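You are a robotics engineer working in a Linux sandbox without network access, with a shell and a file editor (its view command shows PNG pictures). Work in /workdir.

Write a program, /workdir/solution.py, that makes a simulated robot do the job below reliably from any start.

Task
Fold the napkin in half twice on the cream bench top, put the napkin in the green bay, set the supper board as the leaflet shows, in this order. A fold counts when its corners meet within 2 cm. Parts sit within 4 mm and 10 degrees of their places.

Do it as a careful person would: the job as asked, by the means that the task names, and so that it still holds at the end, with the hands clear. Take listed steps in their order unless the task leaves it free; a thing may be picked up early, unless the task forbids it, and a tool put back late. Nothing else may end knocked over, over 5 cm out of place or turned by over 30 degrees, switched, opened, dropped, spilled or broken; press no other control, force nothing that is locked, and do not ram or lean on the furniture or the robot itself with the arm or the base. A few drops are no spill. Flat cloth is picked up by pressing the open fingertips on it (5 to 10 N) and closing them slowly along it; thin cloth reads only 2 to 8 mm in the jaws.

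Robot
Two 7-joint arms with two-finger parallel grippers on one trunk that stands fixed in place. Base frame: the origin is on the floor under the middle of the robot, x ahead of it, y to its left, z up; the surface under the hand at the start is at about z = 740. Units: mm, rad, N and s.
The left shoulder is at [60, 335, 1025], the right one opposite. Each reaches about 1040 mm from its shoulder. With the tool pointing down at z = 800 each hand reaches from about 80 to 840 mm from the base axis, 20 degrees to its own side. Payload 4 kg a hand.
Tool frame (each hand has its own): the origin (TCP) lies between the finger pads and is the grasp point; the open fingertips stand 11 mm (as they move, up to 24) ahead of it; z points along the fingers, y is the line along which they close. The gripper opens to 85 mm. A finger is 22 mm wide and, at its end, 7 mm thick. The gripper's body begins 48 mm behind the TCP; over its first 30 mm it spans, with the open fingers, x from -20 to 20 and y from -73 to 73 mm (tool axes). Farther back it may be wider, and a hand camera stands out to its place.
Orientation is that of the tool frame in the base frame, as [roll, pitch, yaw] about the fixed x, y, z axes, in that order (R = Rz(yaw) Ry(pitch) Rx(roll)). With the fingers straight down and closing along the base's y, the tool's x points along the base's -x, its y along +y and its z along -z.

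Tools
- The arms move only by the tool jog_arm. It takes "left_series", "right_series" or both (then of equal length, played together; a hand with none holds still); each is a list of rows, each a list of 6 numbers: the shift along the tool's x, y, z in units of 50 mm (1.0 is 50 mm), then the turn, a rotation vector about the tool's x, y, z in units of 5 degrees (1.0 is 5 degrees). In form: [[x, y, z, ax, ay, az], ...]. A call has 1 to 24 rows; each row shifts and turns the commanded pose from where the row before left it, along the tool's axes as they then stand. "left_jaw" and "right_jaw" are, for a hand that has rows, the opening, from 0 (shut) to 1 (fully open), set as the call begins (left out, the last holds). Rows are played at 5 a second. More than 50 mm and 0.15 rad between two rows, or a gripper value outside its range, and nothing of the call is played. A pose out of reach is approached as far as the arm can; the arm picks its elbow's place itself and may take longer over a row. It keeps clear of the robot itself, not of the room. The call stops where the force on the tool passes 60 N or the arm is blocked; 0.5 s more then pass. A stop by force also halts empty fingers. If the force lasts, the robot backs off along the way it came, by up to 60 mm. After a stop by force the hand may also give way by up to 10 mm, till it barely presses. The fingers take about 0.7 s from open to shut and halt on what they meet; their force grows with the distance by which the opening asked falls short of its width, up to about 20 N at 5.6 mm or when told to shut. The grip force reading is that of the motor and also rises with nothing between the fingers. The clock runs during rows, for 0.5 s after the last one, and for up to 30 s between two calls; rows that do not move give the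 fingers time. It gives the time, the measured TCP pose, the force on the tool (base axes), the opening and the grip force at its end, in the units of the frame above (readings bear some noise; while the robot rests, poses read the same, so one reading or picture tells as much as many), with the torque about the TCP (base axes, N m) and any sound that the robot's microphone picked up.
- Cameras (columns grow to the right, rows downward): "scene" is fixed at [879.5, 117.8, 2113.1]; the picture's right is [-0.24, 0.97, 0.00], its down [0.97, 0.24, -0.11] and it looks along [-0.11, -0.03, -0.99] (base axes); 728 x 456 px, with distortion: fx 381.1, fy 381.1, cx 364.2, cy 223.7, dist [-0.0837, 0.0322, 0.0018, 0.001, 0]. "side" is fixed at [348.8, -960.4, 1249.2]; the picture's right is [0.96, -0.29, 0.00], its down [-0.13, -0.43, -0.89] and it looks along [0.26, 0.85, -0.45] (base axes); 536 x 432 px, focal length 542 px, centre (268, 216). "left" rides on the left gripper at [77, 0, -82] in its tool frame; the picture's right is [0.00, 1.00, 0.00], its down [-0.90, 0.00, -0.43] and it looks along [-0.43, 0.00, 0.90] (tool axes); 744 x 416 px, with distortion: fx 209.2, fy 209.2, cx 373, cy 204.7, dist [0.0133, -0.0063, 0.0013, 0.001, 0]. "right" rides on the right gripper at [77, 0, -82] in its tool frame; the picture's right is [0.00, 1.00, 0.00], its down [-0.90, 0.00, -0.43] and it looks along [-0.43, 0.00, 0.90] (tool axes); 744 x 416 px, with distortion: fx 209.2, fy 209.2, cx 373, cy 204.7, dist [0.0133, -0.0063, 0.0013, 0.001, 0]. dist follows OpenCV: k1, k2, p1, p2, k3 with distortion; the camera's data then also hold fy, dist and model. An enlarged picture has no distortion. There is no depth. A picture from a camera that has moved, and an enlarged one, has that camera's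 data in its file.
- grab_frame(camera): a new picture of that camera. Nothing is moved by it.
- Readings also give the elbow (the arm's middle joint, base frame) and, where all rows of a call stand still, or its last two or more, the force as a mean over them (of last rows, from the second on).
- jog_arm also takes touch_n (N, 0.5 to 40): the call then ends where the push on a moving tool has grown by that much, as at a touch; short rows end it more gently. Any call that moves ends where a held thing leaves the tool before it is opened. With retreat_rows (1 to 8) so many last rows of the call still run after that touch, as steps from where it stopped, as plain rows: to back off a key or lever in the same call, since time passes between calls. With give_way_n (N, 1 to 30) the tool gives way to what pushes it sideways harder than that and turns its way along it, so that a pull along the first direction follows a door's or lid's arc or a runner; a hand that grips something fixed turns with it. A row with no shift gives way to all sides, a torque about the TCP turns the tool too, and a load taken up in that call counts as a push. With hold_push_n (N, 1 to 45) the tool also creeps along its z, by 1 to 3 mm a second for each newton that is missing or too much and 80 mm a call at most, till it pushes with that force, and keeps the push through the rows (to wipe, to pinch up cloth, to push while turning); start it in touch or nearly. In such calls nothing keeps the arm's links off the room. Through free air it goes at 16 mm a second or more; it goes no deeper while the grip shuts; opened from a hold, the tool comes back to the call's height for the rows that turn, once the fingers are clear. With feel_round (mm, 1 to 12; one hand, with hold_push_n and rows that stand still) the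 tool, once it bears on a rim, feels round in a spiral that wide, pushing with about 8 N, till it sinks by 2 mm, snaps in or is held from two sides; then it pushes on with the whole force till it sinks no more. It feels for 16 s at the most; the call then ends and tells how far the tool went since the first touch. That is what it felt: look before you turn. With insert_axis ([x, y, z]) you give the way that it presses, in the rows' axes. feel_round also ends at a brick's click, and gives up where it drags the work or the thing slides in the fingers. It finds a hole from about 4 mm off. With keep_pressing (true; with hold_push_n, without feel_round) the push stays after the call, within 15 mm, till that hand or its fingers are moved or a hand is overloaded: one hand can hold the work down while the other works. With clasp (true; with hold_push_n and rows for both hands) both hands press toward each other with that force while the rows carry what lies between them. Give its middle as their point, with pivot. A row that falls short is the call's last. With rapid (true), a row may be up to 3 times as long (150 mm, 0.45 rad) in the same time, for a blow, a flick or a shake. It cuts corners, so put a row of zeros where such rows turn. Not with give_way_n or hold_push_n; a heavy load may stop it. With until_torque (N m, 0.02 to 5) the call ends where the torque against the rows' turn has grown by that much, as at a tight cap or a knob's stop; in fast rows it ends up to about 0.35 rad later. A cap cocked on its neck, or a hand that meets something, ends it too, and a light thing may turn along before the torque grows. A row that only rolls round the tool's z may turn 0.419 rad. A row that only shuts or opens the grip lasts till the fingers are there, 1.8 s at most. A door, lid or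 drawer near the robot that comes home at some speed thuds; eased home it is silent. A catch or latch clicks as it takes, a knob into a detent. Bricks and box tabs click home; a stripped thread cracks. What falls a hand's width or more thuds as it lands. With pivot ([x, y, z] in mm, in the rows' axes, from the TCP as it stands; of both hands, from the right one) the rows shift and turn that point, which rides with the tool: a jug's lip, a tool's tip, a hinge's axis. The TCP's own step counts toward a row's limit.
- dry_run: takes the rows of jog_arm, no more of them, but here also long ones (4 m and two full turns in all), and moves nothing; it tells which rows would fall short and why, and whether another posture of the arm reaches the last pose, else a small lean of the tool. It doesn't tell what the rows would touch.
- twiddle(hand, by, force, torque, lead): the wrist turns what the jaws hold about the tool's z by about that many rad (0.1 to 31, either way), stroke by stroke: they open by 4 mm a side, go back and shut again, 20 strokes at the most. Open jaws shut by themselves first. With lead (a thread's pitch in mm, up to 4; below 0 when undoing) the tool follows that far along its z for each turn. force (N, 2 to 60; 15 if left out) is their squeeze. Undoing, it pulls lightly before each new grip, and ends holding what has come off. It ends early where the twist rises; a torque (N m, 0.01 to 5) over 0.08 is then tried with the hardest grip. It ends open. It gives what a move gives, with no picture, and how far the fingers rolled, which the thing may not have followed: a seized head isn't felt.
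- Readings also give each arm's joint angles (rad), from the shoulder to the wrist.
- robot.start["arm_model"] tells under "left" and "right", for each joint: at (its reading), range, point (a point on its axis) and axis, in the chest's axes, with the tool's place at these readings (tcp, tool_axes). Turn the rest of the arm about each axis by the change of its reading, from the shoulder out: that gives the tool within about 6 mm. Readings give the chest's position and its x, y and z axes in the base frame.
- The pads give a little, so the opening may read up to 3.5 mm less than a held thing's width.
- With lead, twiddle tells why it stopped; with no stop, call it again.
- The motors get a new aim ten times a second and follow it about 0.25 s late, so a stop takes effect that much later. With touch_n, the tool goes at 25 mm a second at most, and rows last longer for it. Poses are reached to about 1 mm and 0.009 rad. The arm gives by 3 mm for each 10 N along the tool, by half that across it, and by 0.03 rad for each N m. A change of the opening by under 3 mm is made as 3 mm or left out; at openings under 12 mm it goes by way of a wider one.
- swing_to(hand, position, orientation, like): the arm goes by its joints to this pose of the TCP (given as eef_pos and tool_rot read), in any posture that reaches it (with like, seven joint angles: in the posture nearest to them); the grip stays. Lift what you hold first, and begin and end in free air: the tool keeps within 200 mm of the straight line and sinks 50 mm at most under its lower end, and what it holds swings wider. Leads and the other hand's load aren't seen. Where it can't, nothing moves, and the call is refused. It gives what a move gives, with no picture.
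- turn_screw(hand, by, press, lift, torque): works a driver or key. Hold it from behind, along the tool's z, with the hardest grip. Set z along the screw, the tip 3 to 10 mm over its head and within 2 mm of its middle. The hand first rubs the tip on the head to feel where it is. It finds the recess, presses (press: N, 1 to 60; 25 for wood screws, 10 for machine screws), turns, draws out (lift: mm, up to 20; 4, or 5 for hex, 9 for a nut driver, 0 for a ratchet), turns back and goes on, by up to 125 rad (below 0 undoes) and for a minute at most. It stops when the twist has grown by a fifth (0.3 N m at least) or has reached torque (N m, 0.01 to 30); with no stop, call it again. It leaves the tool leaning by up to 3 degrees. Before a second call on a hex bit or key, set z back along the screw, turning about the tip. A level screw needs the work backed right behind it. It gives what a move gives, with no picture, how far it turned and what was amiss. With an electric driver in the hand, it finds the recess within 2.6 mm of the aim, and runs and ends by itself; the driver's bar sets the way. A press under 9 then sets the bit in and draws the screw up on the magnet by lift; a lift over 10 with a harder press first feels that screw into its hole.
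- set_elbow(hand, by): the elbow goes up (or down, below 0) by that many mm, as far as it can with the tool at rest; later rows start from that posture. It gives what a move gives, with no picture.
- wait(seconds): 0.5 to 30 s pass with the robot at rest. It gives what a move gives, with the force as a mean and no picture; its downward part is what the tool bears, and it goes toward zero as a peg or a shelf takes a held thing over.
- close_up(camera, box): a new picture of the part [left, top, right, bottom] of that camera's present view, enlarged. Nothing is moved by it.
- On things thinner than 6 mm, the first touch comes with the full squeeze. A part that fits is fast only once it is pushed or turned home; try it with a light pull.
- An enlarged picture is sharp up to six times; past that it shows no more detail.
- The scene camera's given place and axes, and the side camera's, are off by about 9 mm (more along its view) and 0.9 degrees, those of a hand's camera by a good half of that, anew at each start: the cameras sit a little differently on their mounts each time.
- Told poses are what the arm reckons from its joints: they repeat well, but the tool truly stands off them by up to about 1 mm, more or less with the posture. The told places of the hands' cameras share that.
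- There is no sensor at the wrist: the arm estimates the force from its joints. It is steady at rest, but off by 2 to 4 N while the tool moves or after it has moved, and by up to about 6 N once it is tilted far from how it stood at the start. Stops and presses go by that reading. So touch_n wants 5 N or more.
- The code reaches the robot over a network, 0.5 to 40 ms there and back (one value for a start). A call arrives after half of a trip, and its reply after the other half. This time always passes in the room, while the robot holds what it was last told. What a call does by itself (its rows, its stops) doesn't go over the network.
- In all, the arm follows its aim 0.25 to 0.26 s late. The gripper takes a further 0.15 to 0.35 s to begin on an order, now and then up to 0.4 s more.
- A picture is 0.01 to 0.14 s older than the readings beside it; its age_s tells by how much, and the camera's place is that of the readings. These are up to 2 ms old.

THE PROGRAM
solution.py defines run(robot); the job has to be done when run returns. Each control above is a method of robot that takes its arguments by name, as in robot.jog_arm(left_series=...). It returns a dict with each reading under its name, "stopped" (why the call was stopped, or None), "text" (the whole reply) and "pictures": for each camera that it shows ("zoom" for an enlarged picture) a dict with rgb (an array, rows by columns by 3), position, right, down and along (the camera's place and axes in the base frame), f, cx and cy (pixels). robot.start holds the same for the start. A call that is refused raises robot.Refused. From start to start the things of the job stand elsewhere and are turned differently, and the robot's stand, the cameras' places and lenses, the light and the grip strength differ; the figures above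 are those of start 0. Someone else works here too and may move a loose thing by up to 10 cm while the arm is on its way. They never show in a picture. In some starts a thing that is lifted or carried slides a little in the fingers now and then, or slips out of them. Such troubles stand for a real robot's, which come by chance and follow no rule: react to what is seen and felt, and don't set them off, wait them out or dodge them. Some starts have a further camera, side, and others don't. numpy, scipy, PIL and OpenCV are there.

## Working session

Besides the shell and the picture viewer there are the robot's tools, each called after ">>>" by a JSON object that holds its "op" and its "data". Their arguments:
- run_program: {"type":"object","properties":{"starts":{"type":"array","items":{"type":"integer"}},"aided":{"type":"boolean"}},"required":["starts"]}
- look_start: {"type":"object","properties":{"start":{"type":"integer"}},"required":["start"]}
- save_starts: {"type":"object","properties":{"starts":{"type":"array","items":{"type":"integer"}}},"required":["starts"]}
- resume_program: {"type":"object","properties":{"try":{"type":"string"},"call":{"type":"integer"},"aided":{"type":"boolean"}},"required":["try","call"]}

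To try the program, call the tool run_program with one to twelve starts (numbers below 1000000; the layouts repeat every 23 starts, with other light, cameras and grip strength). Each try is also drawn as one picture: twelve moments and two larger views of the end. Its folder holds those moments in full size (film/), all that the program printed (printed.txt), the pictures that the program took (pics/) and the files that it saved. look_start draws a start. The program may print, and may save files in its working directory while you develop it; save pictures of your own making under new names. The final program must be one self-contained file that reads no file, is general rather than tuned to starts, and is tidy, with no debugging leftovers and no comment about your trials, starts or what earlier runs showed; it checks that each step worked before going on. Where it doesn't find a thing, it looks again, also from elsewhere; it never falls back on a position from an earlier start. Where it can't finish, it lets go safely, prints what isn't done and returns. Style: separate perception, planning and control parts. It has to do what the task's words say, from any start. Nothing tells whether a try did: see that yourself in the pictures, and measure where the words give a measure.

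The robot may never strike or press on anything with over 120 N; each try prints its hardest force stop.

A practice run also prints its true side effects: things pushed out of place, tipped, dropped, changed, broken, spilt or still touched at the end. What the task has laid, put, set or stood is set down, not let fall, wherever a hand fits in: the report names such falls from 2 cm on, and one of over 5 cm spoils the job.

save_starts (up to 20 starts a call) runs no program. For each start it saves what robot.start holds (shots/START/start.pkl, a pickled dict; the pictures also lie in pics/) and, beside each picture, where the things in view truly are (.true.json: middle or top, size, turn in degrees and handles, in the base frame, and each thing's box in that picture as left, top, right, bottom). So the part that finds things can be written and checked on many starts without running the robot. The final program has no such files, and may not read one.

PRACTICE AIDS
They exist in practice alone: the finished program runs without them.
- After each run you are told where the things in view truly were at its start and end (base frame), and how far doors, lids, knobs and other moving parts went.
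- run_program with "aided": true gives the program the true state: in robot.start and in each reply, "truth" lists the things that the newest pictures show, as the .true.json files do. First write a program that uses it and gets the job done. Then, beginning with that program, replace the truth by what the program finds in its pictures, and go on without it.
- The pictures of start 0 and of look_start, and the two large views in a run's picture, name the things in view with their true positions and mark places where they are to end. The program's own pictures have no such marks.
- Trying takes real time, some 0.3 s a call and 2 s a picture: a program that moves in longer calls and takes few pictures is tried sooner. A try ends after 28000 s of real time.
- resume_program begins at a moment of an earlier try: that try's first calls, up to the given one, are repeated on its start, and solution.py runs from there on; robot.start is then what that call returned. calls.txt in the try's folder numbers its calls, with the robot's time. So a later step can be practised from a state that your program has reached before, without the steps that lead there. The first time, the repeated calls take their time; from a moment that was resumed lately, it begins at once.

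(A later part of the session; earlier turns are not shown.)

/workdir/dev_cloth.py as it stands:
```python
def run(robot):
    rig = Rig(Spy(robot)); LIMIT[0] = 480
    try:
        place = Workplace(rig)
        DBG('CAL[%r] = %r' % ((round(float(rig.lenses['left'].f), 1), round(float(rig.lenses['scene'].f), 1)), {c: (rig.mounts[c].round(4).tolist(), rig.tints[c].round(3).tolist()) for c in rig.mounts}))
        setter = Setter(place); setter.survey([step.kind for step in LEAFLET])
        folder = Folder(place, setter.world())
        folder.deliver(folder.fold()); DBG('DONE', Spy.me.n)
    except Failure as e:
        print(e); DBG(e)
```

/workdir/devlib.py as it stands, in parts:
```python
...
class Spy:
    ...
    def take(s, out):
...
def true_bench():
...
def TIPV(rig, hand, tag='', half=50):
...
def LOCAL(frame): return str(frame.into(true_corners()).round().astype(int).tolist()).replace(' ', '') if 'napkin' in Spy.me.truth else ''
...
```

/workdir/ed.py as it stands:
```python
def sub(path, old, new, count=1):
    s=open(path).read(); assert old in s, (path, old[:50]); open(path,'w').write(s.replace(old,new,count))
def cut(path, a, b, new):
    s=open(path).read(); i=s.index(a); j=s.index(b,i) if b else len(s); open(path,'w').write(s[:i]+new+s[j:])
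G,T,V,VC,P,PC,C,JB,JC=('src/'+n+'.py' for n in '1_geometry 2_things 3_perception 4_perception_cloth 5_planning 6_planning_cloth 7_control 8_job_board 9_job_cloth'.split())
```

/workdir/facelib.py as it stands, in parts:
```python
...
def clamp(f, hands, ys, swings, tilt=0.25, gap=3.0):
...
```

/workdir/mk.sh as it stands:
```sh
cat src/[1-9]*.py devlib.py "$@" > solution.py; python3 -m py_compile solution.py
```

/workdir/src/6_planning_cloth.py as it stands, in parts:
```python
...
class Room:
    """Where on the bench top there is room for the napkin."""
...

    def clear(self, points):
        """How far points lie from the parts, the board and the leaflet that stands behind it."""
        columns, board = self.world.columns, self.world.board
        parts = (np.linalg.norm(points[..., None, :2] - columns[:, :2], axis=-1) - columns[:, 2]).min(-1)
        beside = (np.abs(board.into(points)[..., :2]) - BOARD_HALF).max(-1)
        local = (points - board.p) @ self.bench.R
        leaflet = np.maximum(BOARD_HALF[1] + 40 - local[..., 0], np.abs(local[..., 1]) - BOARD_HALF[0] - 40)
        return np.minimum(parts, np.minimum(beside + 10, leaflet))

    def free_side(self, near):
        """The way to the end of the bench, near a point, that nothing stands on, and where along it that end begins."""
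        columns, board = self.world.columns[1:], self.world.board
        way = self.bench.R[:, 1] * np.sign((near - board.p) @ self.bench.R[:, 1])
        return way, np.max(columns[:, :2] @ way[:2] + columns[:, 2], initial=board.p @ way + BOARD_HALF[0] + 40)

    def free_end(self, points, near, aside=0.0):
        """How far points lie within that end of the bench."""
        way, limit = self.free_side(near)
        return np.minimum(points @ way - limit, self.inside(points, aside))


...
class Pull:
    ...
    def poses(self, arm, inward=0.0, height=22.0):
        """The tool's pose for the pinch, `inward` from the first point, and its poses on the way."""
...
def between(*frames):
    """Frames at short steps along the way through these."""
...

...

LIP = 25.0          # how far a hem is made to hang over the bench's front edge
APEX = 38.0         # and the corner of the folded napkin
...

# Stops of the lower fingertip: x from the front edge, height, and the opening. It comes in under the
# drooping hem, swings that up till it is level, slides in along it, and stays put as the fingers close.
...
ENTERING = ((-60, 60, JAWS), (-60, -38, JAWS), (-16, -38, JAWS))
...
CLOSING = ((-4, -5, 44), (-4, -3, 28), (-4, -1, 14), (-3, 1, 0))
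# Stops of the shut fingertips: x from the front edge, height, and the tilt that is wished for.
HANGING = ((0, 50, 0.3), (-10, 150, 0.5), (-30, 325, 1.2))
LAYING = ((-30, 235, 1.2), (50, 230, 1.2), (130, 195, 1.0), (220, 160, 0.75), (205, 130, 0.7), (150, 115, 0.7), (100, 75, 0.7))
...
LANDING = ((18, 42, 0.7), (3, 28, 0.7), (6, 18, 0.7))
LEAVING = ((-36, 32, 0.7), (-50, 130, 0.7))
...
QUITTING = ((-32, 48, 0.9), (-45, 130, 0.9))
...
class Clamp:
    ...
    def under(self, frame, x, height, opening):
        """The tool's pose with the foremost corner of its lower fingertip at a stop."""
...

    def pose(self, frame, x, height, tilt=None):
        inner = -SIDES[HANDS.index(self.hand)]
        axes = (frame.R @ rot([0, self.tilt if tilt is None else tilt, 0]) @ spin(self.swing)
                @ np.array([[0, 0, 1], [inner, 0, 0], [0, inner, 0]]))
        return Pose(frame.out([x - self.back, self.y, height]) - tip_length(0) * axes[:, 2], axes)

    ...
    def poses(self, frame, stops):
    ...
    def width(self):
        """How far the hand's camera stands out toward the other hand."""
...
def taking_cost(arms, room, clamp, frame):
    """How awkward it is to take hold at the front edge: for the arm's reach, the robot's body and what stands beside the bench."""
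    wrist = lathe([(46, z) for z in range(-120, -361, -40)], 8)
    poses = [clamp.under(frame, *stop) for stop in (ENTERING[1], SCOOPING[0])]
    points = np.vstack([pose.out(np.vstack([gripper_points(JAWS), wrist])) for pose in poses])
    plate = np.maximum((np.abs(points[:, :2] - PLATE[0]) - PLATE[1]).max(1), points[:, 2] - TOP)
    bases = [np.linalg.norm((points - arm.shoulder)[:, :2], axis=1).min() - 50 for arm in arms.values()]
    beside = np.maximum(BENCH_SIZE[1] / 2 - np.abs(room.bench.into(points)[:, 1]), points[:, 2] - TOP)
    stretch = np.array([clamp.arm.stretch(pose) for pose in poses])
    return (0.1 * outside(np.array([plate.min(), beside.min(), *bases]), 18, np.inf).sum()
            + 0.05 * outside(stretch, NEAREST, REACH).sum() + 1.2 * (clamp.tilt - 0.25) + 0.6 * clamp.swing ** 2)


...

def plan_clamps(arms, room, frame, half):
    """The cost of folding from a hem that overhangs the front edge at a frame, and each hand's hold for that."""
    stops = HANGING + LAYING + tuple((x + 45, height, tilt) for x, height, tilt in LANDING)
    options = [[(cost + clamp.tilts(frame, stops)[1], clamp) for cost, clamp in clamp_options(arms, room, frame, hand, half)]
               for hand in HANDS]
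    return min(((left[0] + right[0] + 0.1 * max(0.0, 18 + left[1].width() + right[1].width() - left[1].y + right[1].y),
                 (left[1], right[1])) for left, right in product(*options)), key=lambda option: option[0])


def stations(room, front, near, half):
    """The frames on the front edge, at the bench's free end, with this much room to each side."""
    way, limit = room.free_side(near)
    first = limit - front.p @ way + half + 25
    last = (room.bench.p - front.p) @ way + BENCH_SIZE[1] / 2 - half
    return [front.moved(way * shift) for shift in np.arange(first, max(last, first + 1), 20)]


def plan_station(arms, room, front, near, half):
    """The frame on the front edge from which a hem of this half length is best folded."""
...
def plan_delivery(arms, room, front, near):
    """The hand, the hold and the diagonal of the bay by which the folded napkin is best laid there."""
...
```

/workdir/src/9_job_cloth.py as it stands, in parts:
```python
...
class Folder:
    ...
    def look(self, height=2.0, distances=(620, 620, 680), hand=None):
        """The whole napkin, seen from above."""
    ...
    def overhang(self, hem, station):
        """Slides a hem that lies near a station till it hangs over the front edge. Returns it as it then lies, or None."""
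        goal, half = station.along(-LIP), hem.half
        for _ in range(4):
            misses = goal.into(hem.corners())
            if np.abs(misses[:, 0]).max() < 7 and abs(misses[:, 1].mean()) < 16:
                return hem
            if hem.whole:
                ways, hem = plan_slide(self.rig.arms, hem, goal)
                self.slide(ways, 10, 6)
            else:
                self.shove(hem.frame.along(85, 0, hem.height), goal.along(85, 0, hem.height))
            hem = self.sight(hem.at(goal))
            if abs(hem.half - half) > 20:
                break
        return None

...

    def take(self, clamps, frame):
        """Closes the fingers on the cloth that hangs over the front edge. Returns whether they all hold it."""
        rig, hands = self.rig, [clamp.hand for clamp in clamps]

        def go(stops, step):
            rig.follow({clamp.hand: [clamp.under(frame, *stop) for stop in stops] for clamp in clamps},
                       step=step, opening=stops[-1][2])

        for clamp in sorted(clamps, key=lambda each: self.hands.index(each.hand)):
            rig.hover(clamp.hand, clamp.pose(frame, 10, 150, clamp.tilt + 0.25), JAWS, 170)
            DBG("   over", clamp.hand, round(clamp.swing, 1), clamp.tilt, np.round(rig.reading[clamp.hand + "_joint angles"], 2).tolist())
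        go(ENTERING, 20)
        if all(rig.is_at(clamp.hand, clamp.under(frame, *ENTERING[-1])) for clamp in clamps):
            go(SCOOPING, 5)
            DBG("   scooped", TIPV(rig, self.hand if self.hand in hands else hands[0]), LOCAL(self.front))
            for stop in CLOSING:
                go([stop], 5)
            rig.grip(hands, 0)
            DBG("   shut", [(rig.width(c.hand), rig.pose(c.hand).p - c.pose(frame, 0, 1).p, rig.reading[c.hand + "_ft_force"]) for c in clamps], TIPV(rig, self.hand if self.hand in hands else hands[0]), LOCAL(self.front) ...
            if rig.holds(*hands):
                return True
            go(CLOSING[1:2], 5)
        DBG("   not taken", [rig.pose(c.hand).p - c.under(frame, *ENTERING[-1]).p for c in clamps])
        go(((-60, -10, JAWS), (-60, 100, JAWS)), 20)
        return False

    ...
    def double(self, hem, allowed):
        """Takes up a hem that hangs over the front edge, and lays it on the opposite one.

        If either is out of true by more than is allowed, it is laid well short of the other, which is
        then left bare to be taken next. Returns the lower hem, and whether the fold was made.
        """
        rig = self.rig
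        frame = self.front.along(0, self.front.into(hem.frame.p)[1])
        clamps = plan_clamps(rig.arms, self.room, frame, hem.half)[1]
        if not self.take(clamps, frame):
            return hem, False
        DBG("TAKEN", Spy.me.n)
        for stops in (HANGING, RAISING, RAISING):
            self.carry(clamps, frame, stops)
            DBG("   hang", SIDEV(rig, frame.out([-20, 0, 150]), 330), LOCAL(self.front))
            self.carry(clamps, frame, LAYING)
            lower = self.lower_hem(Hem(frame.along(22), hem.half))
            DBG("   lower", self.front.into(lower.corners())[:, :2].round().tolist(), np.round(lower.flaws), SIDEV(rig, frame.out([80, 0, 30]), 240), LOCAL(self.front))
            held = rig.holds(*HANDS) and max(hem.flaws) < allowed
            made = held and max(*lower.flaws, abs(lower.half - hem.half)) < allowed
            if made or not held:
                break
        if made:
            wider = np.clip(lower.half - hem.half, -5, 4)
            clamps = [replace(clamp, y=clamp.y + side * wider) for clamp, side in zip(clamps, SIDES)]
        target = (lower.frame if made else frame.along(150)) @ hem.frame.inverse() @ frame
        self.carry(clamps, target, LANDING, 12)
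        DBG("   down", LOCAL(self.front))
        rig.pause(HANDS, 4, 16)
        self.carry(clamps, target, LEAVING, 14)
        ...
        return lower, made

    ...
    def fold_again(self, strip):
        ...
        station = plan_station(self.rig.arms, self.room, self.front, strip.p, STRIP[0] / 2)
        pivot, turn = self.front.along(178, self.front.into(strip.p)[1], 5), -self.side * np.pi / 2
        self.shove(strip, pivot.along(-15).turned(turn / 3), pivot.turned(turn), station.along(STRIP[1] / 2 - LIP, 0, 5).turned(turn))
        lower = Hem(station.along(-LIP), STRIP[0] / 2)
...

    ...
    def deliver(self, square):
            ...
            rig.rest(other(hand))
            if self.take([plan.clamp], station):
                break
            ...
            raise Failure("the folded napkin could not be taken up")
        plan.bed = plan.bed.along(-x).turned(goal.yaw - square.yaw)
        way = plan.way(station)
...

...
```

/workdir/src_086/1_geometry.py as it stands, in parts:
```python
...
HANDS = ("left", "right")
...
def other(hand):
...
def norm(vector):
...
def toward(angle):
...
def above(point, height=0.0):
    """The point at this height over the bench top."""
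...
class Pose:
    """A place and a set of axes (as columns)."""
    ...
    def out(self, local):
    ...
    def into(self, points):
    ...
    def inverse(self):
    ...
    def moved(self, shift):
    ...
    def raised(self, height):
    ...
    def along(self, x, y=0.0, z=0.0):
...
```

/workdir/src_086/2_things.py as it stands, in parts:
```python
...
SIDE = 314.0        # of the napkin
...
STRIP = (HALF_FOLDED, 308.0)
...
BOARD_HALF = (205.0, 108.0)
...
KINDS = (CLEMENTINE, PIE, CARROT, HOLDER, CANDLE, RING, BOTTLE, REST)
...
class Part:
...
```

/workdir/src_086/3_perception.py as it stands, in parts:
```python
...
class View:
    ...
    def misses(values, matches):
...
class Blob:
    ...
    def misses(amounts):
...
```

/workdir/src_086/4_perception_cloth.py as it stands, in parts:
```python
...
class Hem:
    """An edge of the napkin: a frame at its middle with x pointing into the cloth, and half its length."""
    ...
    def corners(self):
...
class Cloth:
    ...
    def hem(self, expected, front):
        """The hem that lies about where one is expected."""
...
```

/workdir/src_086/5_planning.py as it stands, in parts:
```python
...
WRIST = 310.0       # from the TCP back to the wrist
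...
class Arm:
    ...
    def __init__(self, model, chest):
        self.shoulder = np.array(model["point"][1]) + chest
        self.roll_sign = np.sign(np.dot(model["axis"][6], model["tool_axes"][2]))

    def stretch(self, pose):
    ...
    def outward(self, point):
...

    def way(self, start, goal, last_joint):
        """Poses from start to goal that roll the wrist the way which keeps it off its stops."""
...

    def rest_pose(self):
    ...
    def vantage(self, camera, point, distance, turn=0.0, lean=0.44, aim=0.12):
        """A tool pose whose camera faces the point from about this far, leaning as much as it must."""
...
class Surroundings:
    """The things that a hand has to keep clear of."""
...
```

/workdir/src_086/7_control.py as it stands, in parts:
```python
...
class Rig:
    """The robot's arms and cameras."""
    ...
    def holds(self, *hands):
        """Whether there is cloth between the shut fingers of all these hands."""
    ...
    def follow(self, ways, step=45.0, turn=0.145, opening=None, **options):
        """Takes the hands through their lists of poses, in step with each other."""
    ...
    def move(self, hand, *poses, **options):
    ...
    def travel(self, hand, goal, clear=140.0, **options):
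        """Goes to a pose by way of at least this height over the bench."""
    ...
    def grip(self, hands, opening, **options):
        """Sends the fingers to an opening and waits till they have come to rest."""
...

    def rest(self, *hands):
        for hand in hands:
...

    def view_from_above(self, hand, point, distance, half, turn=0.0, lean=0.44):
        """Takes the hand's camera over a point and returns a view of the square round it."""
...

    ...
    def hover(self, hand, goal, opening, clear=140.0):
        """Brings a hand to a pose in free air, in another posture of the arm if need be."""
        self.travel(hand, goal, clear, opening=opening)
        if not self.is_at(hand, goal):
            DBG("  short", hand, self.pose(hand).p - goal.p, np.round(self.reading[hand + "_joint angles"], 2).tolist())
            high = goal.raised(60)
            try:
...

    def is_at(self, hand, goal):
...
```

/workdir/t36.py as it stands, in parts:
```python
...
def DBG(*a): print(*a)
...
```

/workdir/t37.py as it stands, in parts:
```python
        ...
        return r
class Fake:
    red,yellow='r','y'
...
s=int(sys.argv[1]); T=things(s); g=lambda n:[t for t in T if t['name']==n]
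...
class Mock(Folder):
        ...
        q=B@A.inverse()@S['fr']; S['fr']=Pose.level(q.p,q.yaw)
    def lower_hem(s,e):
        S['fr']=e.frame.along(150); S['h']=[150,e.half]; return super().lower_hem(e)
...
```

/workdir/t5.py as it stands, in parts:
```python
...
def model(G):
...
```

View /workdir/v/m.png

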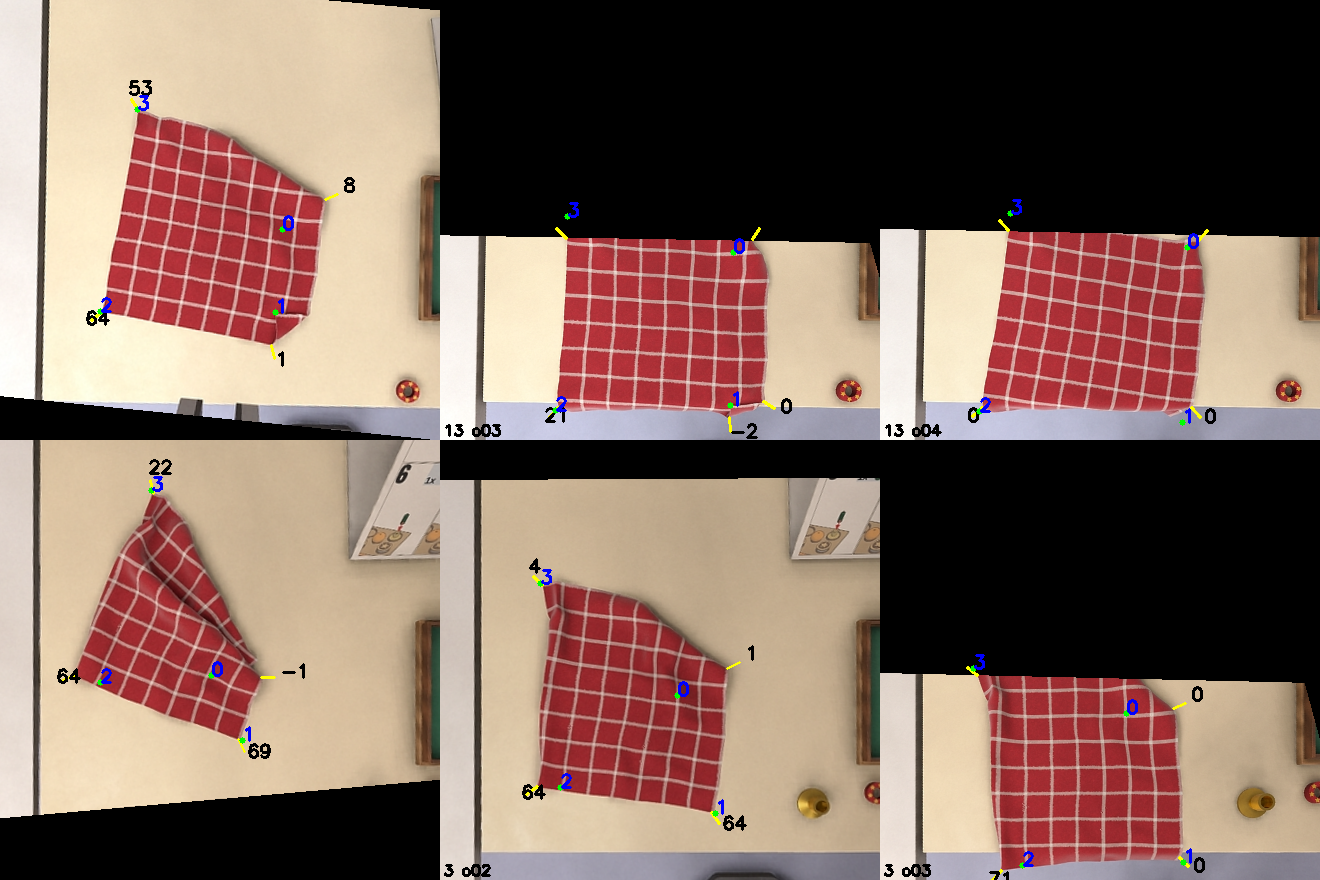

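```bash
cd /workdir && python3 - <<'EOF'
from ed import *
cut(PC,"# Stops of the lower fingertip","# Stops of the shut fingertips",'''# Stops of the lower fingertip: x from the front edge, height, and the opening. It comes in under the drooping
# hem and swings that up, then stays put as the fingers close. It never slides inward, or the cloth would buckle.
JAWS = 56.0
DEPTH = 17.0        # how far within a hem the fingertips end
SCOOPING = ((-12, -32, JAWS), (-2, -25, JAWS), (-2, -19, JAWS))
CLOSING = ((-3, -5, JAWS), (-3, -4, 42), (-3, -3, 28), (-3, -1, 14), (-3, 1, 0))
''')
sub(PC,"LIP = 25.0 ","LIP = 22.0 ")
sub(PC,'''    def pose(self, frame, x, height, tilt=None):''','''    def entry(self, frame):
        """The tool's poses from over the front edge down past the hem. It comes in the way that it points."""
        low = self.under(frame, *SCOOPING[0])
        back = low.moved(-28 / np.cos(self.swing) * toward(frame.yaw + self.swing))
        return [self.pose(frame, 10, 190, self.tilt + 0.25), back.raised(90), back, low]

    def pose(self, frame, x, height, tilt=None):''')
sub(PC,"poses = [clamp.under(frame, *stop) for stop in (ENTERING[1], SCOOPING[0])]","poses = clamp.entry(frame)[2:]")
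sub(PC,'''def plan_clamps(''','''def hold_frame(hem, front):
    """The frame, in place of one on the front edge, in which the fingers close on a hem that hangs over it."""
    x, y, _ = front.into(hem.corners()).T
    return Hem.between(*front.out(np.c_[np.minimum(x + DEPTH + 3, 0), y, np.zeros(2)])).frame


def plan_clamps(''')
sub(P,'''        self.roll_sign = np.sign(np.dot(model["axis"][6], model["tool_axes"][2]))
''','''        self.pan_sign = np.sign(model["axis"][0][2])
        self.roll_sign = np.sign(np.dot(model["axis"][6], model["tool_axes"][2]))
''')
sub(P,'''    def way(self, start, goal, last_joint):''','''    def posture(self, pose):
        """Rough joint angles for a pose, from which each joint has room: the elbow up and a little out.

        For a tool that is near level the forearm rolls outward, so that the wrist bends sideways.
        """
        level = 1 + pose.R[2, 2]
        pan = self.pan_sign * self.outward(pose.out([0, 0, -WRIST]))
        return [float(angle) for angle in (pan - 0.3, 0.8, -0.4, 1.8, 0.3 + 1.8 * level, 1.0, 0.0)]

    def way(self, start, goal, last_joint):''')
cut(C,"    def rest(self, *hands):","    def view_from_above",'''    def swing(self, hand, goal):
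        """Goes to a pose in free air by the joints, into the arm's plainest posture. Returns whether that could be done."""
        try:
            self.reading = self.robot.swing_to(hand=hand, position=goal.p.tolist(), like=self.arms[hand].posture(goal),
                                               orientation=Rotation.from_matrix(goal.R).as_euler("xyz").tolist())
        except self.robot.Refused as refusal:
            DBG("   refused", hand, refusal)
        return self.is_at(hand, goal)

    def rest(self, *hands):
        """Takes hands out of the way, and out of any twisted posture."""
        for hand in hands:
            goal = self.arms[hand].rest_pose()
            if norm(self.pose(hand).p - goal.p) > 20:
                self.travel(hand, goal, clear=250)
                angles = np.array(self.reading[hand + "_joint angles"])
                if np.abs(angles - self.arms[hand].posture(goal)).max() > 1.7:
                    DBG("   twisted", hand, angles.round(2).tolist())
                    self.swing(hand, goal)

''')
cut(C,"            high = goal.raised(60)","        if not self.is_at(hand, goal):\n            raise",'''            self.swing(hand, goal.raised(60))
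            self.move(hand, goal)
''')
cut(JC,"    def take(self, clamps, frame):","    def lower_hem",'''    def take(self, clamps, frame, hold):
        """Closes the fingers on the cloth that hangs over the front edge. Returns whether they all hold it."""
        rig, hands = self.rig, [clamp.hand for clamp in clamps]
        entries = {clamp.hand: clamp.entry(frame) for clamp in clamps}
        for hand in sorted(hands, key=self.hands.index):
            if not rig.swing(hand, entries[hand][0]):
                rig.hover(hand, entries[hand][0], JAWS, 200)
            DBG("   over", hand, np.round(rig.reading[hand + "_joint angles"], 2).tolist())
        rig.follow(entries, step=20, opening=JAWS)
        if all(rig.is_at(hand, entries[hand][-1]) for hand in hands):
            rig.follow({clamp.hand: [clamp.under(frame, *stop) for stop in SCOOPING] for clamp in clamps}, step=4)
            for stop in CLOSING:
                rig.follow({clamp.hand: [clamp.under(hold, *stop)] for clamp in clamps}, step=5, opening=stop[2])
            rig.grip(hands, 0)
            DBG("   shut", [(rig.width(c.hand), rig.pose(c.hand).p - c.pose(hold, 0, 1).p, rig.reading[c.hand + "_ft_force"]) for c in clamps], TIPV(rig, self.hand if self.hand in hands else hands[0]), LOCAL(self.front))
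            if rig.holds(*hands):
                return True
            rig.follow({clamp.hand: [clamp.under(hold, *CLOSING[2])] for clamp in clamps}, step=5, opening=CLOSING[2][2])
        DBG("   not taken", [rig.pose(h).p - entries[h][-1].p for h in hands])
        rig.follow({hand: poses[-2::-1] for hand, poses in entries.items()}, step=20)
        return False

''')
sub(JC,'''        if not self.take(clamps, frame):
            return hem, False''','''        hold = hold_frame(hem, self.front)
        if not self.take(clamps, frame, hold):
            return hem, False''')
sub(JC,"@ hem.frame.inverse() @ frame","@ hem.frame.inverse() @ hold")
sub(JC,"if self.take([plan.clamp], station):","if self.take([plan.clamp], station, station.along(-3)):")
sub(JC,"plan.bed = plan.bed.along(-x)","plan.bed = plan.bed.along(-x - 3)")
sub(JC,"np.abs(misses[:, 0]).max() < 7","np.abs(misses[:, 0]).max() < 6")
sub(JC,"held = rig.holds(*HANDS) and max(hem.flaws) < allowed","held = rig.holds(*HANDS) and max(*hem.flaws, abs(hem.half - (SIDE if hem.whole else STRIP[0]) / 2)) < allowed")
EOF
cat > e88.py <<'EOF'
def run(robot):
    rig = Rig(Spy(robot)); rig.look('scene'); bench = true_bench(); front = bench.along(-350).along(-8)
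    bay = Spy.me.truth['green bay']; c = above(bay['top']); yaw = np.radians(bay['yaw'])
    board = Pose.level(c + 100 * toward(yaw), yaw)
    parts = [Part(k, Pose.level(t['centre'], 0)) for t in Spy.me.last for k in KINDS if k.name == t['name']]
    room = Room(Surroundings(bench, board, parts)); near = front.out([150, 330, 0])
    J = lambda h: np.round(rig.reading[h + '_joint angles'], 2).tolist()
    rig.rest(*HANDS); DBG('rest', J('left'), J('right'))
    hands = sorted(HANDS, key=lambda hand: -norm(near - rig.arms[hand].shoulder))
    def go(ways, tag, step=45):
        t = rig.reading['time']; rig.follow(ways, step=step, opening=JAWS if tag == 'entry' else 0)
        DBG('  ', tag, round(rig.reading['time'] - t), [(round(norm(rig.pose(h).p - w[-1].p)), J(h)) for h, w in ways.items()])
    for half in (157, 75):
        frame = plan_station(rig.arms, room, front, near, half); cost, clamps = plan_clamps(rig.arms, room, frame, half)
        DBG('HALF', half, round(cost, 2), [(round(c.swing, 1), c.tilt) for c in clamps])
        E = {c.hand: c.entry(frame) for c in clamps}
        for h in hands:
            t = rig.reading['time']; ok = rig.swing(h, E[h][0]); DBG('  swing', h, ok, round(rig.reading['time'] - t), J(h), np.round(rig.arms[h].posture(E[h][0]), 1).tolist())
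            if not ok: rig.travel(h, E[h][0], 200); DBG('  travel', rig.is_at(h, E[h][0]), J(h))
        if half == 157:
            a, b = rig.pose('left'), E['left'][2].moved([900, 0, 0])
            r = robot.dry_run(left_series=[np.r_[a.into(E['left'][2].p) / 50, 0, 0, 0].tolist(), np.r_[a.into(b.p) / 50, 0, 0, 0].tolist()]); DBG({k: v for k, v in r.items() if k != 'truth'})
        go(E, 'entry')
        for tag, stops in (('hang', HANGING), ('lay1', LAYING[:4]), ('lay2', LAYING[4:]), ('land', [(x + 45, h + 10, t) for x, h, t in LANDING]), ('leave', [(x + 45, h, t) for x, h, t in LEAVING])):
            go({c.hand: c.poses(frame, stops) for c in clamps}, tag)
        rig.rest(hands[0]); rig.travel(hands[1], rig.arms[hands[1]].vantage(rig.cameras[hands[1]], frame.out([100, 0, 0]), 400, lean=0.15, aim=0.3)); DBG('rest', J('left'), J('right'))
    plan = plan_delivery(rig.arms, room, front, near); h = plan.clamp.hand; rig.rest(other(h)); E = plan.clamp.entry(plan.station)
    ok = rig.swing(h, E[0]); DBG('  swing', h, ok, J(h))
    if not ok: rig.travel(h, E[0], 200); DBG('  travel', rig.is_at(h, E[0]), J(h))
    go({h: E}, 'entry'); way = plan.way(plan.station); go({h: way[:-7]}, 'carry'); go({h: way[-7:]}, 'bed'); go({h: plan.clamp.poses(plan.bed, QUITTING)}, 'quit')
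    rig.rest(h); DBG('rest', J('left'), J('right'))
EOF
sh mk.sh dev_cloth.py && timeout 500 python3 t37.py 0 2>&1 | cut -c1-160 | tail -5; python3 t36.py 1 20 18 5 | cut -c1-250
```

```text
                                       ^^^^^^^^^^^^^^^^^^^^^^^^^^^^^^^^^^^^^^^^^^^^^^^^^^^^^^^^^^^^^^^^^^
  File "solution.py", line 2382, in call
    out = getattr(s.r, name)(**k); s.n += 1; s.take(out)
          ~~~~~~~^^^^^^^^^^^
AttributeError: 'Bot' object has no attribute 'swing_to'
== 1 [array([-211.,  165.]), array([-681., -311.])]
  station 157 257.0 [1.4, 2.2, 3.4, 5.1, 5.5, 7.3, 9.1, 12.1, 13.5, 17.3]
    0.97 [(-0.2, 0.25, 0.02, [0.3, 0.5, 1.2, 1.2, 1.2, 1.0, 0.7, 0.7, 0.7, 0.7]), (0.8, 0.55, 0.78, [0.4, 0.5, 1.2, 1.2, 1.2, 1.0, 0.4, 0.6, 0.7, 0.7])]
  station 75 175.0 [2.2, 2.9, 4.0, 5.6, 5.9, 7.6, 9.3, 11.2, 12.3, 14.3, 16.3, 17.6, 18.8, 22.2, 27.0, 33.4, 39.7, 46.8]
    1.74 [(-0.8, 0.55, 0.74, [0.4, 0.5, 1.2, 1.2, 1.2, 1.0, 0.7, 0.7, 0.7, 0.7]), (0.8, 0.55, 0.78, [0.4, 0.5, 1.2, 1.2, 1.2, 1.0, 0.4, 0.6, 0.7, 0.7])]
  delivery left 0.25 crowd 0.0 -0.2 0.25 382.0 -45 [0.8, 0.8, 0.8, 0.8, 0.8, 0.9, 0.9, 0.9]
   t 1.4
== 20 [array([-211.,  116.]), array([-681., -360.])]
  station 157 257.0 [4.7, 5.4, 6.6, 7.8, 9.7, 12.0, 13.0, 15.8, 17.7, 20.9]
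    4.28 [(-0.1, 0.25, 0.01, [0.3, 0.5, 1.2, 1.2, 1.2, 1.0, 0.7, 0.7, 0.7, 0.7]), (0.8, 0.7, 3.94, [0.4, 0.5, 1.2, 1.2, 1.2, 0.9, 0.2, 0.4, 0.7, 0.7])]
  station 75 175.0 [5.3, 5.8, 6.9, 8.0, 9.8, 12.1, 13.0, 14.9, 16.6, 18.0, 20.0, 23.9, 28.7, 34.0, 40.7, 47.9, 56.2, 67.9]
    4.86 [(-0.6, 0.55, 0.58, [0.3, 0.5, 1.2, 1.2, 1.2, 1.0, 0.7, 0.7, 0.7, 0.7]), (0.8, 0.7, 3.94, [0.4, 0.5, 1.2, 1.2, 1.2, 0.9, 0.2, 0.4, 0.7, 0.7])]
  delivery left 0.22 crowd 0.0 -0.1 0.25 382.0 45 [0.8, 0.8, 0.8, 0.8, 0.8, 0.9, 0.9, 0.9]
   t 1.4
== 18 [array([-428.,  405.]), array([-427., -265.])]
  station 157 328.0 [0.8, 0.6, 0.6, 1.6, 1.7, 2.2, 3.4]
    0.41 [(-0.5, 0.4, 0.33, [0.3, 0.7, 1.2, 1.2, 1.2, 1.0, 0.7, 0.7, 0.7, 0.7]), (0.1, 0.25, 0.01, [0.3, 0.5, 1.2, 1.2, 1.2, 1.0, 0.7, 0.7, 0.7, 0.7])]
  station 75 366.0 [1.1, 0.9, 0.8, 0.8, 0.7, 0.7, 0.7, 0.7, 0.8, 0.7, 0.9, 1.6, 2.3, 2.6, 3.8]
    0.58 [(-0.6, 0.4, 0.4, [0.3, 0.8, 1.2, 1.2, 1.2, 1.0, 0.7, 0.7, 0.7, 0.7]), (0.4, 0.25, 0.1, [0.3, 0.5, 1.2, 1.2, 1.2, 1.0, 0.7, 0.7, 0.7, 0.7])]
  delivery right 0.2 crowd 0.0 0.1 0.25 312.0 -45 [0.8, 0.8, 0.8, 0.8, 0.8, 0.9, 0.9, 0.9]
   t 1.2
== 5 [array([-731.,  251.]), array([-266., -226.])]
  station 157 296.0 [0.5, 0.3, 0.2, 0.3, 0.3, 0.4, 0.4, 1.3, 1.9, 4.1]
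    0.13 [(-0.1, 0.25, 0.01, [0.3, 0.5, 1.2, 1.2, 1.1, 0.9, 0.6, 0.7, 0.7, 0.7]), (0.1, 0.25, 0.01, [0.3, 0.5, 1.2, 1.2, 1.2, 1.0, 0.7, 0.7, 0.7, 0.7])]
  station 75 354.0 [2.2, 1.6, 1.2, 1.1, 1.0, 0.8, 0.7, 0.7, 0.7, 0.6, 0.7, 0.7, 0.8, 0.8, 0.9, 1.4, 2.3, 4.2]
    0.54 [(-0.1, 0.25, 0.01, [0.3, 0.5, 1.2, 1.2, 1.1, 0.9, 0.6, 0.7, 0.7, 0.7]), (0.8, 0.25, 0.38, [0.4, 0.6, 1.2, 1.2, 1.2, 1.0, 0.7, 0.7, 0.7, 0.7])]
  delivery right 0.2 crowd 0.0 0.1 0.25 301.0 -45 [0.8, 0.8, 0.8, 0.8, 0.8, 0.9, 0.9, 0.9]
   t 1.4
```

```bash
cd /workdir && python3 - <<'EOF'
from ed import *
sub(PC,'''    def free_side(self, near):''','''    def free_side(self, near, margin=0.0):''')
sub(PC,"initial=board.p @ way + BOARD_HALF[0] + 40)","initial=board.p @ way + BOARD_HALF[0] + margin)")
sub(PC,'''        way, limit = self.free_side(near)
        return np.minimum(points @ way''','''        way, limit = self.free_side(near, 40)
        return np.minimum(points @ way''')
sub(PC,"first = limit - front.p @ way + half + 25","first = limit - front.p @ way + half + 22")
cut(PC,"    def clear(self, points):","    def free_side","")
sub(JC,'''        pivot, turn = self.front.along(178, self.front.into(strip.p)[1], 5), -self.side * np.pi / 2
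''','''        pivot = min(stations(self.room, self.front, strip.p, 172), key=lambda each: norm(each.p - strip.p)).along(178, 0, 5)
        turn = -self.side * np.pi / 2
''')
sub('t37.py',"class Fake:","""    def swing_to(s,hand,position,orientation,like):
        r=s.r=dict(s.r); r[hand+'_eef_pos']=position; r[hand+'_tool_rot']=orientation; r[hand+'_joint angles']=like; return r
class Fake:""")
EOF
grep -n "room.clear\|\.clear(" src/*.py; sh mk.sh dev_cloth.py && timeout 500 python3 t37.py 0 2>&1 | cut -c1-160 | tail -3; python3 t36.py 20 | cut -c1-250; sh mk.sh e88.py
```

```text
  in bay 116 [0.5 1. ] 0 -21 2 
mock done 3
== 20 [array([-211.,  116.]), array([-681., -360.])]
  station 157 214.0 [1.7, 2.4, 4.1, 5.3, 6.2, 7.6, 9.6, 11.9, 12.6, 15.3, 18.0, 20.3]
    1.26 [(-0.2, 0.25, 0.02, [0.3, 0.5, 1.2, 1.2, 1.2, 1.0, 0.7, 0.7, 0.7, 0.7]), (0.8, 0.7, 1.05, [0.4, 0.5, 1.2, 1.2, 1.2, 1.0, 0.4, 0.6, 0.7, 0.7])]
  station 75 132.0 [2.5, 3.1, 4.7, 5.7, 6.5, 7.9, 9.7, 12.0, 12.7, 14.8, 16.8, 17.7, 19.5, 23.3, 28.1, 33.1, 39.8, 46.6, 54.9, 66.2]
    2.02 [(-0.8, 0.55, 0.74, [0.4, 0.5, 1.2, 1.2, 1.2, 1.0, 0.7, 0.7, 0.7, 0.7]), (0.8, 0.7, 1.05, [0.4, 0.5, 1.2, 1.2, 1.2, 1.0, 0.4, 0.6, 0.7, 0.7])]
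  delivery left 0.21 crowd 0.0 -0.1 0.25 379.0 45 [0.8, 0.8, 0.8, 0.8, 0.8, 0.9, 0.9, 0.9]
   t 1.7
```

>>> {"op": "run_program", "data": {"starts": [0,18,5,19,1,20], "aided": true}}

```text
start 0: the program ran to its end; ended at 139 s after 38 calls; force stops 0; side effects: none; picture: runs/088_start0/film.png
truly, at the start (base frame, mm): napkin middle [689.0, 391.0, 754.0], its own corners [[719.0, 417.0, 740.0], [767.0, 352.0, 741.0], [667.0, 270.0, 744.0], [620.0, 516.0, 741.0]], 35% lying open; cream bench top top [840.0, 130.0, 740.0], turned -90.0 degrees; green bay top [730.0, 60.0, 752.0], turned -90.0 degrees; milk bottle middle [681.0, -400.0, 786.0], turned -165.0 degrees; candle holder middle [556.0, 103.0, 757.0], turned 154.0 degrees; clementine middle [570.0, 15.0, 760.0], turned -110.0 degrees; mince pie middle [563.0, -109.0, 751.0], turned -1.0 degrees; mince pie middle [565.0, -211.0, 751.0], turned -168.0 degrees; candle middle [641.0, -319.0, 766.0], turned 61.0 degrees; candle ring middle [579.0, 197.0, 744.0], turned -71.0 degrees; carrot middle [768.0, -303.0, 749.0], turned 20.0 degrees; candle rest middle [555.0, -290.0, 748.0], turned -90.0 degrees; supper board middle [730.0, -40.0, 753.0], turned -90.0 degrees
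truly, at the end (base frame, mm): napkin middle [689.0, 391.0, 754.0], its own corners [[719.0, 417.0, 740.0], [767.0, 352.0, 741.0], [667.0, 270.0, 744.0], [620.0, 516.0, 741.0]], 35% lying open; cream bench top top [840.0, 130.0, 740.0], turned -90.0 degrees; green bay top [730.0, 60.0, 752.0], turned -90.0 degrees; milk bottle middle [681.0, -400.0, 786.0], turned -165.0 degrees; candle holder middle [556.0, 103.0, 757.0], turned 154.0 degrees; clementine middle [570.0, 15.0, 760.0], turned -110.0 degrees; mince pie middle [563.0, -109.0, 751.0], turned -1.0 degrees; mince pie middle [565.0, -211.0, 751.0], turned -168.0 degrees; candle middle [641.0, -319.0, 766.0], turned 61.0 degrees; candle ring middle [579.0, 197.0, 744.0], turned -71.0 degrees; carrot middle [768.0, -303.0, 749.0], turned 20.0 degrees

start 18: the program ran to its end; ended at 123 s after 34 calls; force stops 0; side effects: none; picture: runs/088_start18/film.png
truly, at the start (base frame, mm): napkin middle [682.0, 228.0, 756.0], its own corners [[714.0, 276.0, 741.0], [754.0, 191.0, 743.0], [693.0, 154.0, 741.0], [586.0, 336.0, 741.0]], 33% lying open; cream bench top top [840.0, -70.0, 740.0], turned -90.0 degrees; green bay top [730.0, -140.0, 752.0], turned -90.0 degrees; milk bottle middle [878.0, -549.0, 786.0], turned 5.0 degrees; candle holder middle [545.0, -153.0, 757.0], turned 11.0 degrees; clementine middle [553.0, -233.0, 760.0], turned -90.0 degrees; mince pie middle [537.0, -352.0, 751.0], turned -63.0 degrees; mince pie middle [782.0, -513.0, 751.0], turned 120.0 degrees; candle middle [610.0, -549.0, 766.0], turned -123.0 degrees; candle ring middle [545.0, 40.0, 744.0], turned 165.0 degrees; carrot middle [656.0, -494.0, 749.0], turned 1.0 degrees; candle rest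 middle [555.0, -490.0, 748.0], turned -90.0 degrees; supper board middle [730.0, -240.0, 753.0], turned -90.0 degrees
truly, at the end (base frame, mm): napkin middle [682.0, 228.0, 756.0], its own corners [[714.0, 276.0, 741.0], [754.0, 191.0, 743.0], [693.0, 154.0, 741.0], [586.0, 336.0, 741.0]], 33% lying open; cream bench top top [840.0, -70.0, 740.0], turned -90.0 degrees; green bay top [730.0, -140.0, 752.0], turned -90.0 degrees; milk bottle middle [878.0, -549.0, 786.0], turned 5.0 degrees; candle holder middle [545.0, -153.0, 757.0], turned 11.0 degrees; clementine middle [553.0, -233.0, 760.0], turned -90.0 degrees; mince pie middle [537.0, -352.0, 751.0], turned -63.0 degrees; mince pie middle [782.0, -513.0, 751.0], turned 120.0 degrees; candle middle [610.0, -549.0, 766.0], turned -123.0 degrees; candle ring middle [545.0, 40.0, 744.0], turned 165.0 degrees; carrot middle [656.0, -494.0, 749.0], turned 1.0 degrees; candle rest middle [555.0, -490.0, 748.0], turned -90.0 degrees

start 5: the program ran to its end; ended at 107 s after 33 calls; force stops 0; side effects: none; picture: runs/088_start5/film.png
truly, at the start (base frame, mm): napkin middle [753.0, -354.0, 755.0], its own corners [[804.0, -353.0, 741.0], [780.0, -435.0, 741.0], [687.0, -448.0, 741.0], [738.0, -213.0, 742.0]], 36% lying open; cream bench top top [651.0, -608.0, 740.0], turned -135.0 degrees; green bay top [523.0, -580.0, 752.0], turned -135.0 degrees; milk bottle middle [167.0, -833.0, 786.0], turned 16.0 degrees; candle holder middle [401.0, -449.0, 757.0], turned -133.0 degrees; clementine middle [351.0, -497.0, 760.0], turned -149.0 degrees; mince pie middle [269.0, -593.0, 751.0], turned -19.0 degrees; mince pie middle [109.0, -776.0, 751.0], turned 119.0 degrees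; candle middle [243.0, -671.0, 766.0], turned 54.0 degrees; candle ring middle [484.0, -370.0, 744.0], turned 135.0 degrees; carrot middle [304.0, -891.0, 749.0], turned -49.0 degrees; candle rest middle [152.0, -704.0, 748.0], turned -135.0 degrees
truly, at the end (base frame, mm): napkin middle [753.0, -354.0, 755.0], its own corners [[804.0, -353.0, 741.0], [780.0, -435.0, 741.0], [687.0, -448.0, 741.0], [738.0, -213.0, 742.0]], 36% lying open; cream bench top top [651.0, -608.0, 740.0], turned -135.0 degrees; green bay top [523.0, -580.0, 752.0], turned -135.0 degrees; milk bottle middle [167.0, -833.0, 786.0], turned 16.0 degrees; candle holder middle [401.0, -449.0, 757.0], turned -133.0 degrees; clementine middle [351.0, -497.0, 760.0], turned -149.0 degrees; mince pie middle [269.0, -593.0, 751.0], turned -19.0 degrees; mince pie middle [109.0, -776.0, 751.0], turned 119.0 degrees; candle middle [243.0, -671.0, 766.0], turned 54.0 degrees; candle ring middle [484.0, -370.0, 744.0], turned 135.0 degrees; carrot middle [304.0, -891.0, 749.0], turned -49.0 degrees; supper board middle [453.0, -651.0, 753.0], turned -135.0 degrees; candle rest middle [152.0, -704.0, 748.0], turned -135.0 degrees

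start 19: the program ran to its end; ended at 126 s after 36 calls; force stops 0; side effects: none; picture: runs/088_start19/film.png
truly, at the start (base frame, mm): napkin middle [673.0, -253.0, 755.0], its own corners [[713.0, -270.0, 741.0], [672.0, -335.0, 744.0], [583.0, -325.0, 741.0], [705.0, -115.0, 743.0]], 33% lying open; cream bench top top [615.0, -573.0, 740.0], turned -135.0 degrees; green bay top [488.0, -544.0, 752.0], turned -135.0 degrees; milk bottle middle [234.0, -914.0, 786.0], turned 90.0 degrees; candle holder middle [387.0, -404.0, 757.0], turned -137.0 degrees; clementine middle [302.0, -497.0, 760.0], turned -101.0 degrees; mince pie middle [97.0, -780.0, 751.0], turned -143.0 degrees; mince pie middle [205.0, -598.0, 751.0], turned -124.0 degrees; candle middle [335.0, -950.0, 766.0], turned -99.0 degrees; candle ring middle [519.0, -333.0, 744.0], turned 3.0 degrees; carrot middle [244.0, -808.0, 749.0], turned -32.0 degrees; candle rest middle [117.0, -668.0, 748.0], turned -135.0 degrees
truly, at the end (base frame, mm): napkin middle [673.0, -253.0, 755.0], its own corners [[713.0, -270.0, 741.0], [672.0, -335.0, 744.0], [583.0, -325.0, 741.0], [705.0, -115.0, 743.0]], 33% lying open; cream bench top top [615.0, -573.0, 740.0], turned -135.0 degrees; green bay top [488.0, -544.0, 752.0], turned -135.0 degrees; milk bottle middle [234.0, -914.0, 786.0], turned 90.0 degrees; candle holder middle [387.0, -404.0, 757.0], turned -137.0 degrees; clementine middle [302.0, -497.0, 760.0], turned -101.0 degrees; mince pie middle [97.0, -780.0, 751.0], turned -143.0 degrees; mince pie middle [205.0, -598.0, 751.0], turned -124.0 degrees; candle middle [335.0, -950.0, 766.0], turned -99.0 degrees; candle ring middle [519.0, -333.0, 744.0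], turned 3.0 degrees; carrot middle [244.0, -808.0, 749.0], turned -32.0 degrees; supper board middle [417.0, -615.0, 753.0], turned -135.0 degrees; candle rest middle [117.0, -668.0, 748.0], turned -135.0 degrees

start 1: the program ran to its end; ended at 131 s after 36 calls; force stops 0; side effects: none; picture: runs/088_start1/film.png
truly, at the start (base frame, mm): napkin middle [280.0, 704.0, 754.0], its own corners [[283.0, 758.0, 741.0], [367.0, 730.0, 750.0], [384.0, 621.0, 742.0], [143.0, 700.0, 741.0]], 36% lying open; cream bench top top [573.0, 615.0, 740.0], turned -45.0 degrees; green bay top [545.0, 488.0, 752.0], turned -45.0 degrees; milk bottle middle [797.0, 117.0, 786.0], turned 117.0 degrees; candle holder middle [438.0, 373.0, 757.0], turned 46.0 degrees; clementine middle [485.0, 300.0, 760.0], turned -23.0 degrees; mince pie middle [543.0, 239.0, 751.0], turned -53.0 degrees; mince pie middle [587.0, 159.0, 751.0], turned 54.0 degrees; candle middle [658.0, 185.0, 766.0], turned 51.0 degrees; candle ring middle [358.0, 395.0, 744.0], turned 169.0 degrees; carrot middle [764.0, 202.0, 749.0], turned 40.0 degrees; supper board middle [615.0, 417.0, 753.0], turned -45.0 degrees; candle rest middle [668.0, 117.0, 748.0], turned -45.0 degrees
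truly, at the end (base frame, mm): napkin middle [280.0, 704.0, 754.0], its own corners [[283.0, 758.0, 741.0], [367.0, 730.0, 750.0], [384.0, 621.0, 742.0], [143.0, 700.0, 741.0]], 36% lying open; cream bench top top [573.0, 615.0, 740.0], turned -45.0 degrees; green bay top [545.0, 488.0, 752.0], turned -45.0 degrees; milk bottle middle [797.0, 117.0, 786.0], turned 117.0 degrees; candle holder middle [438.0, 373.0, 757.0], turned 46.0 degrees; clementine middle [485.0, 300.0, 760.0], turned -23.0 degrees; mince pie middle [543.0, 239.0, 751.0], turned -53.0 degrees; mince pie middle [587.0, 159.0, 751.0], turned 54.0 degrees; candle middle [658.0, 185.0, 766.0], turned 51.0 degrees; candle ring middle [358.0, 395.0, 744.0], turned 169.0 degrees; carrot middle [764.0, 202.0, 749.0], turned 40.0 degrees

start 20: the program ran to its end; ended at 142 s after 36 calls; force stops 0; side effects: none; picture: runs/088_start20/film.png
truly, at the start (base frame, mm): napkin middle [271.0, 755.0, 755.0], its own corners [[268.0, 787.0, 741.0], [343.0, 790.0, 741.0], [352.0, 726.0, 741.0], [134.0, 715.0, 741.0]], 34% lying open; cream bench top top [538.0, 650.0, 740.0], turned -45.0 degrees; green bay top [509.0, 523.0, 752.0], turned -45.0 degrees; milk bottle middle [853.0, 280.0, 786.0], turned -74.0 degrees; candle holder middle [394.0, 418.0, 757.0], turned -51.0 degrees; clementine middle [457.0, 303.0, 760.0], turned -57.0 degrees; mince pie middle [801.0, 138.0, 751.0], turned -145.0 degrees; mince pie middle [539.0, 239.0, 751.0], turned -28.0 degrees; candle middle [716.0, 117.0, 766.0], turned 134.0 degrees; candle ring middle [382.0, 347.0, 744.0], turned -43.0 degrees; carrot middle [766.0, 202.0, 749.0], turned 48.0 degrees; supper board middle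 [580.0, 452.0, 753.0], turned -45.0 degrees; candle rest middle [633.0, 152.0, 748.0], turned -45.0 degrees
truly, at the end (base frame, mm): napkin middle [271.0, 755.0, 755.0], its own corners [[268.0, 787.0, 741.0], [343.0, 790.0, 741.0], [352.0, 726.0, 741.0], [134.0, 715.0, 741.0]], 34% lying open; cream bench top top [538.0, 650.0, 740.0], turned -45.0 degrees; green bay top [509.0, 523.0, 752.0], turned -45.0 degrees; milk bottle middle [853.0, 280.0, 786.0], turned -74.0 degrees; candle holder middle [394.0, 418.0, 757.0], turned -51.0 degrees; clementine middle [457.0, 303.0, 760.0], turned -57.0 degrees; mince pie middle [801.0, 138.0, 751.0], turned -145.0 degrees; mince pie middle [539.0, 239.0, 751.0], turned -28.0 degrees; candle middle [716.0, 117.0, 766.0], turned 134.0 degrees; candle ring middle [382.0, 347.0, 744.0], turned -43.0 degrees; carrot middle [766.0, 202.0, 749.0], turned 48.0 degrees
```

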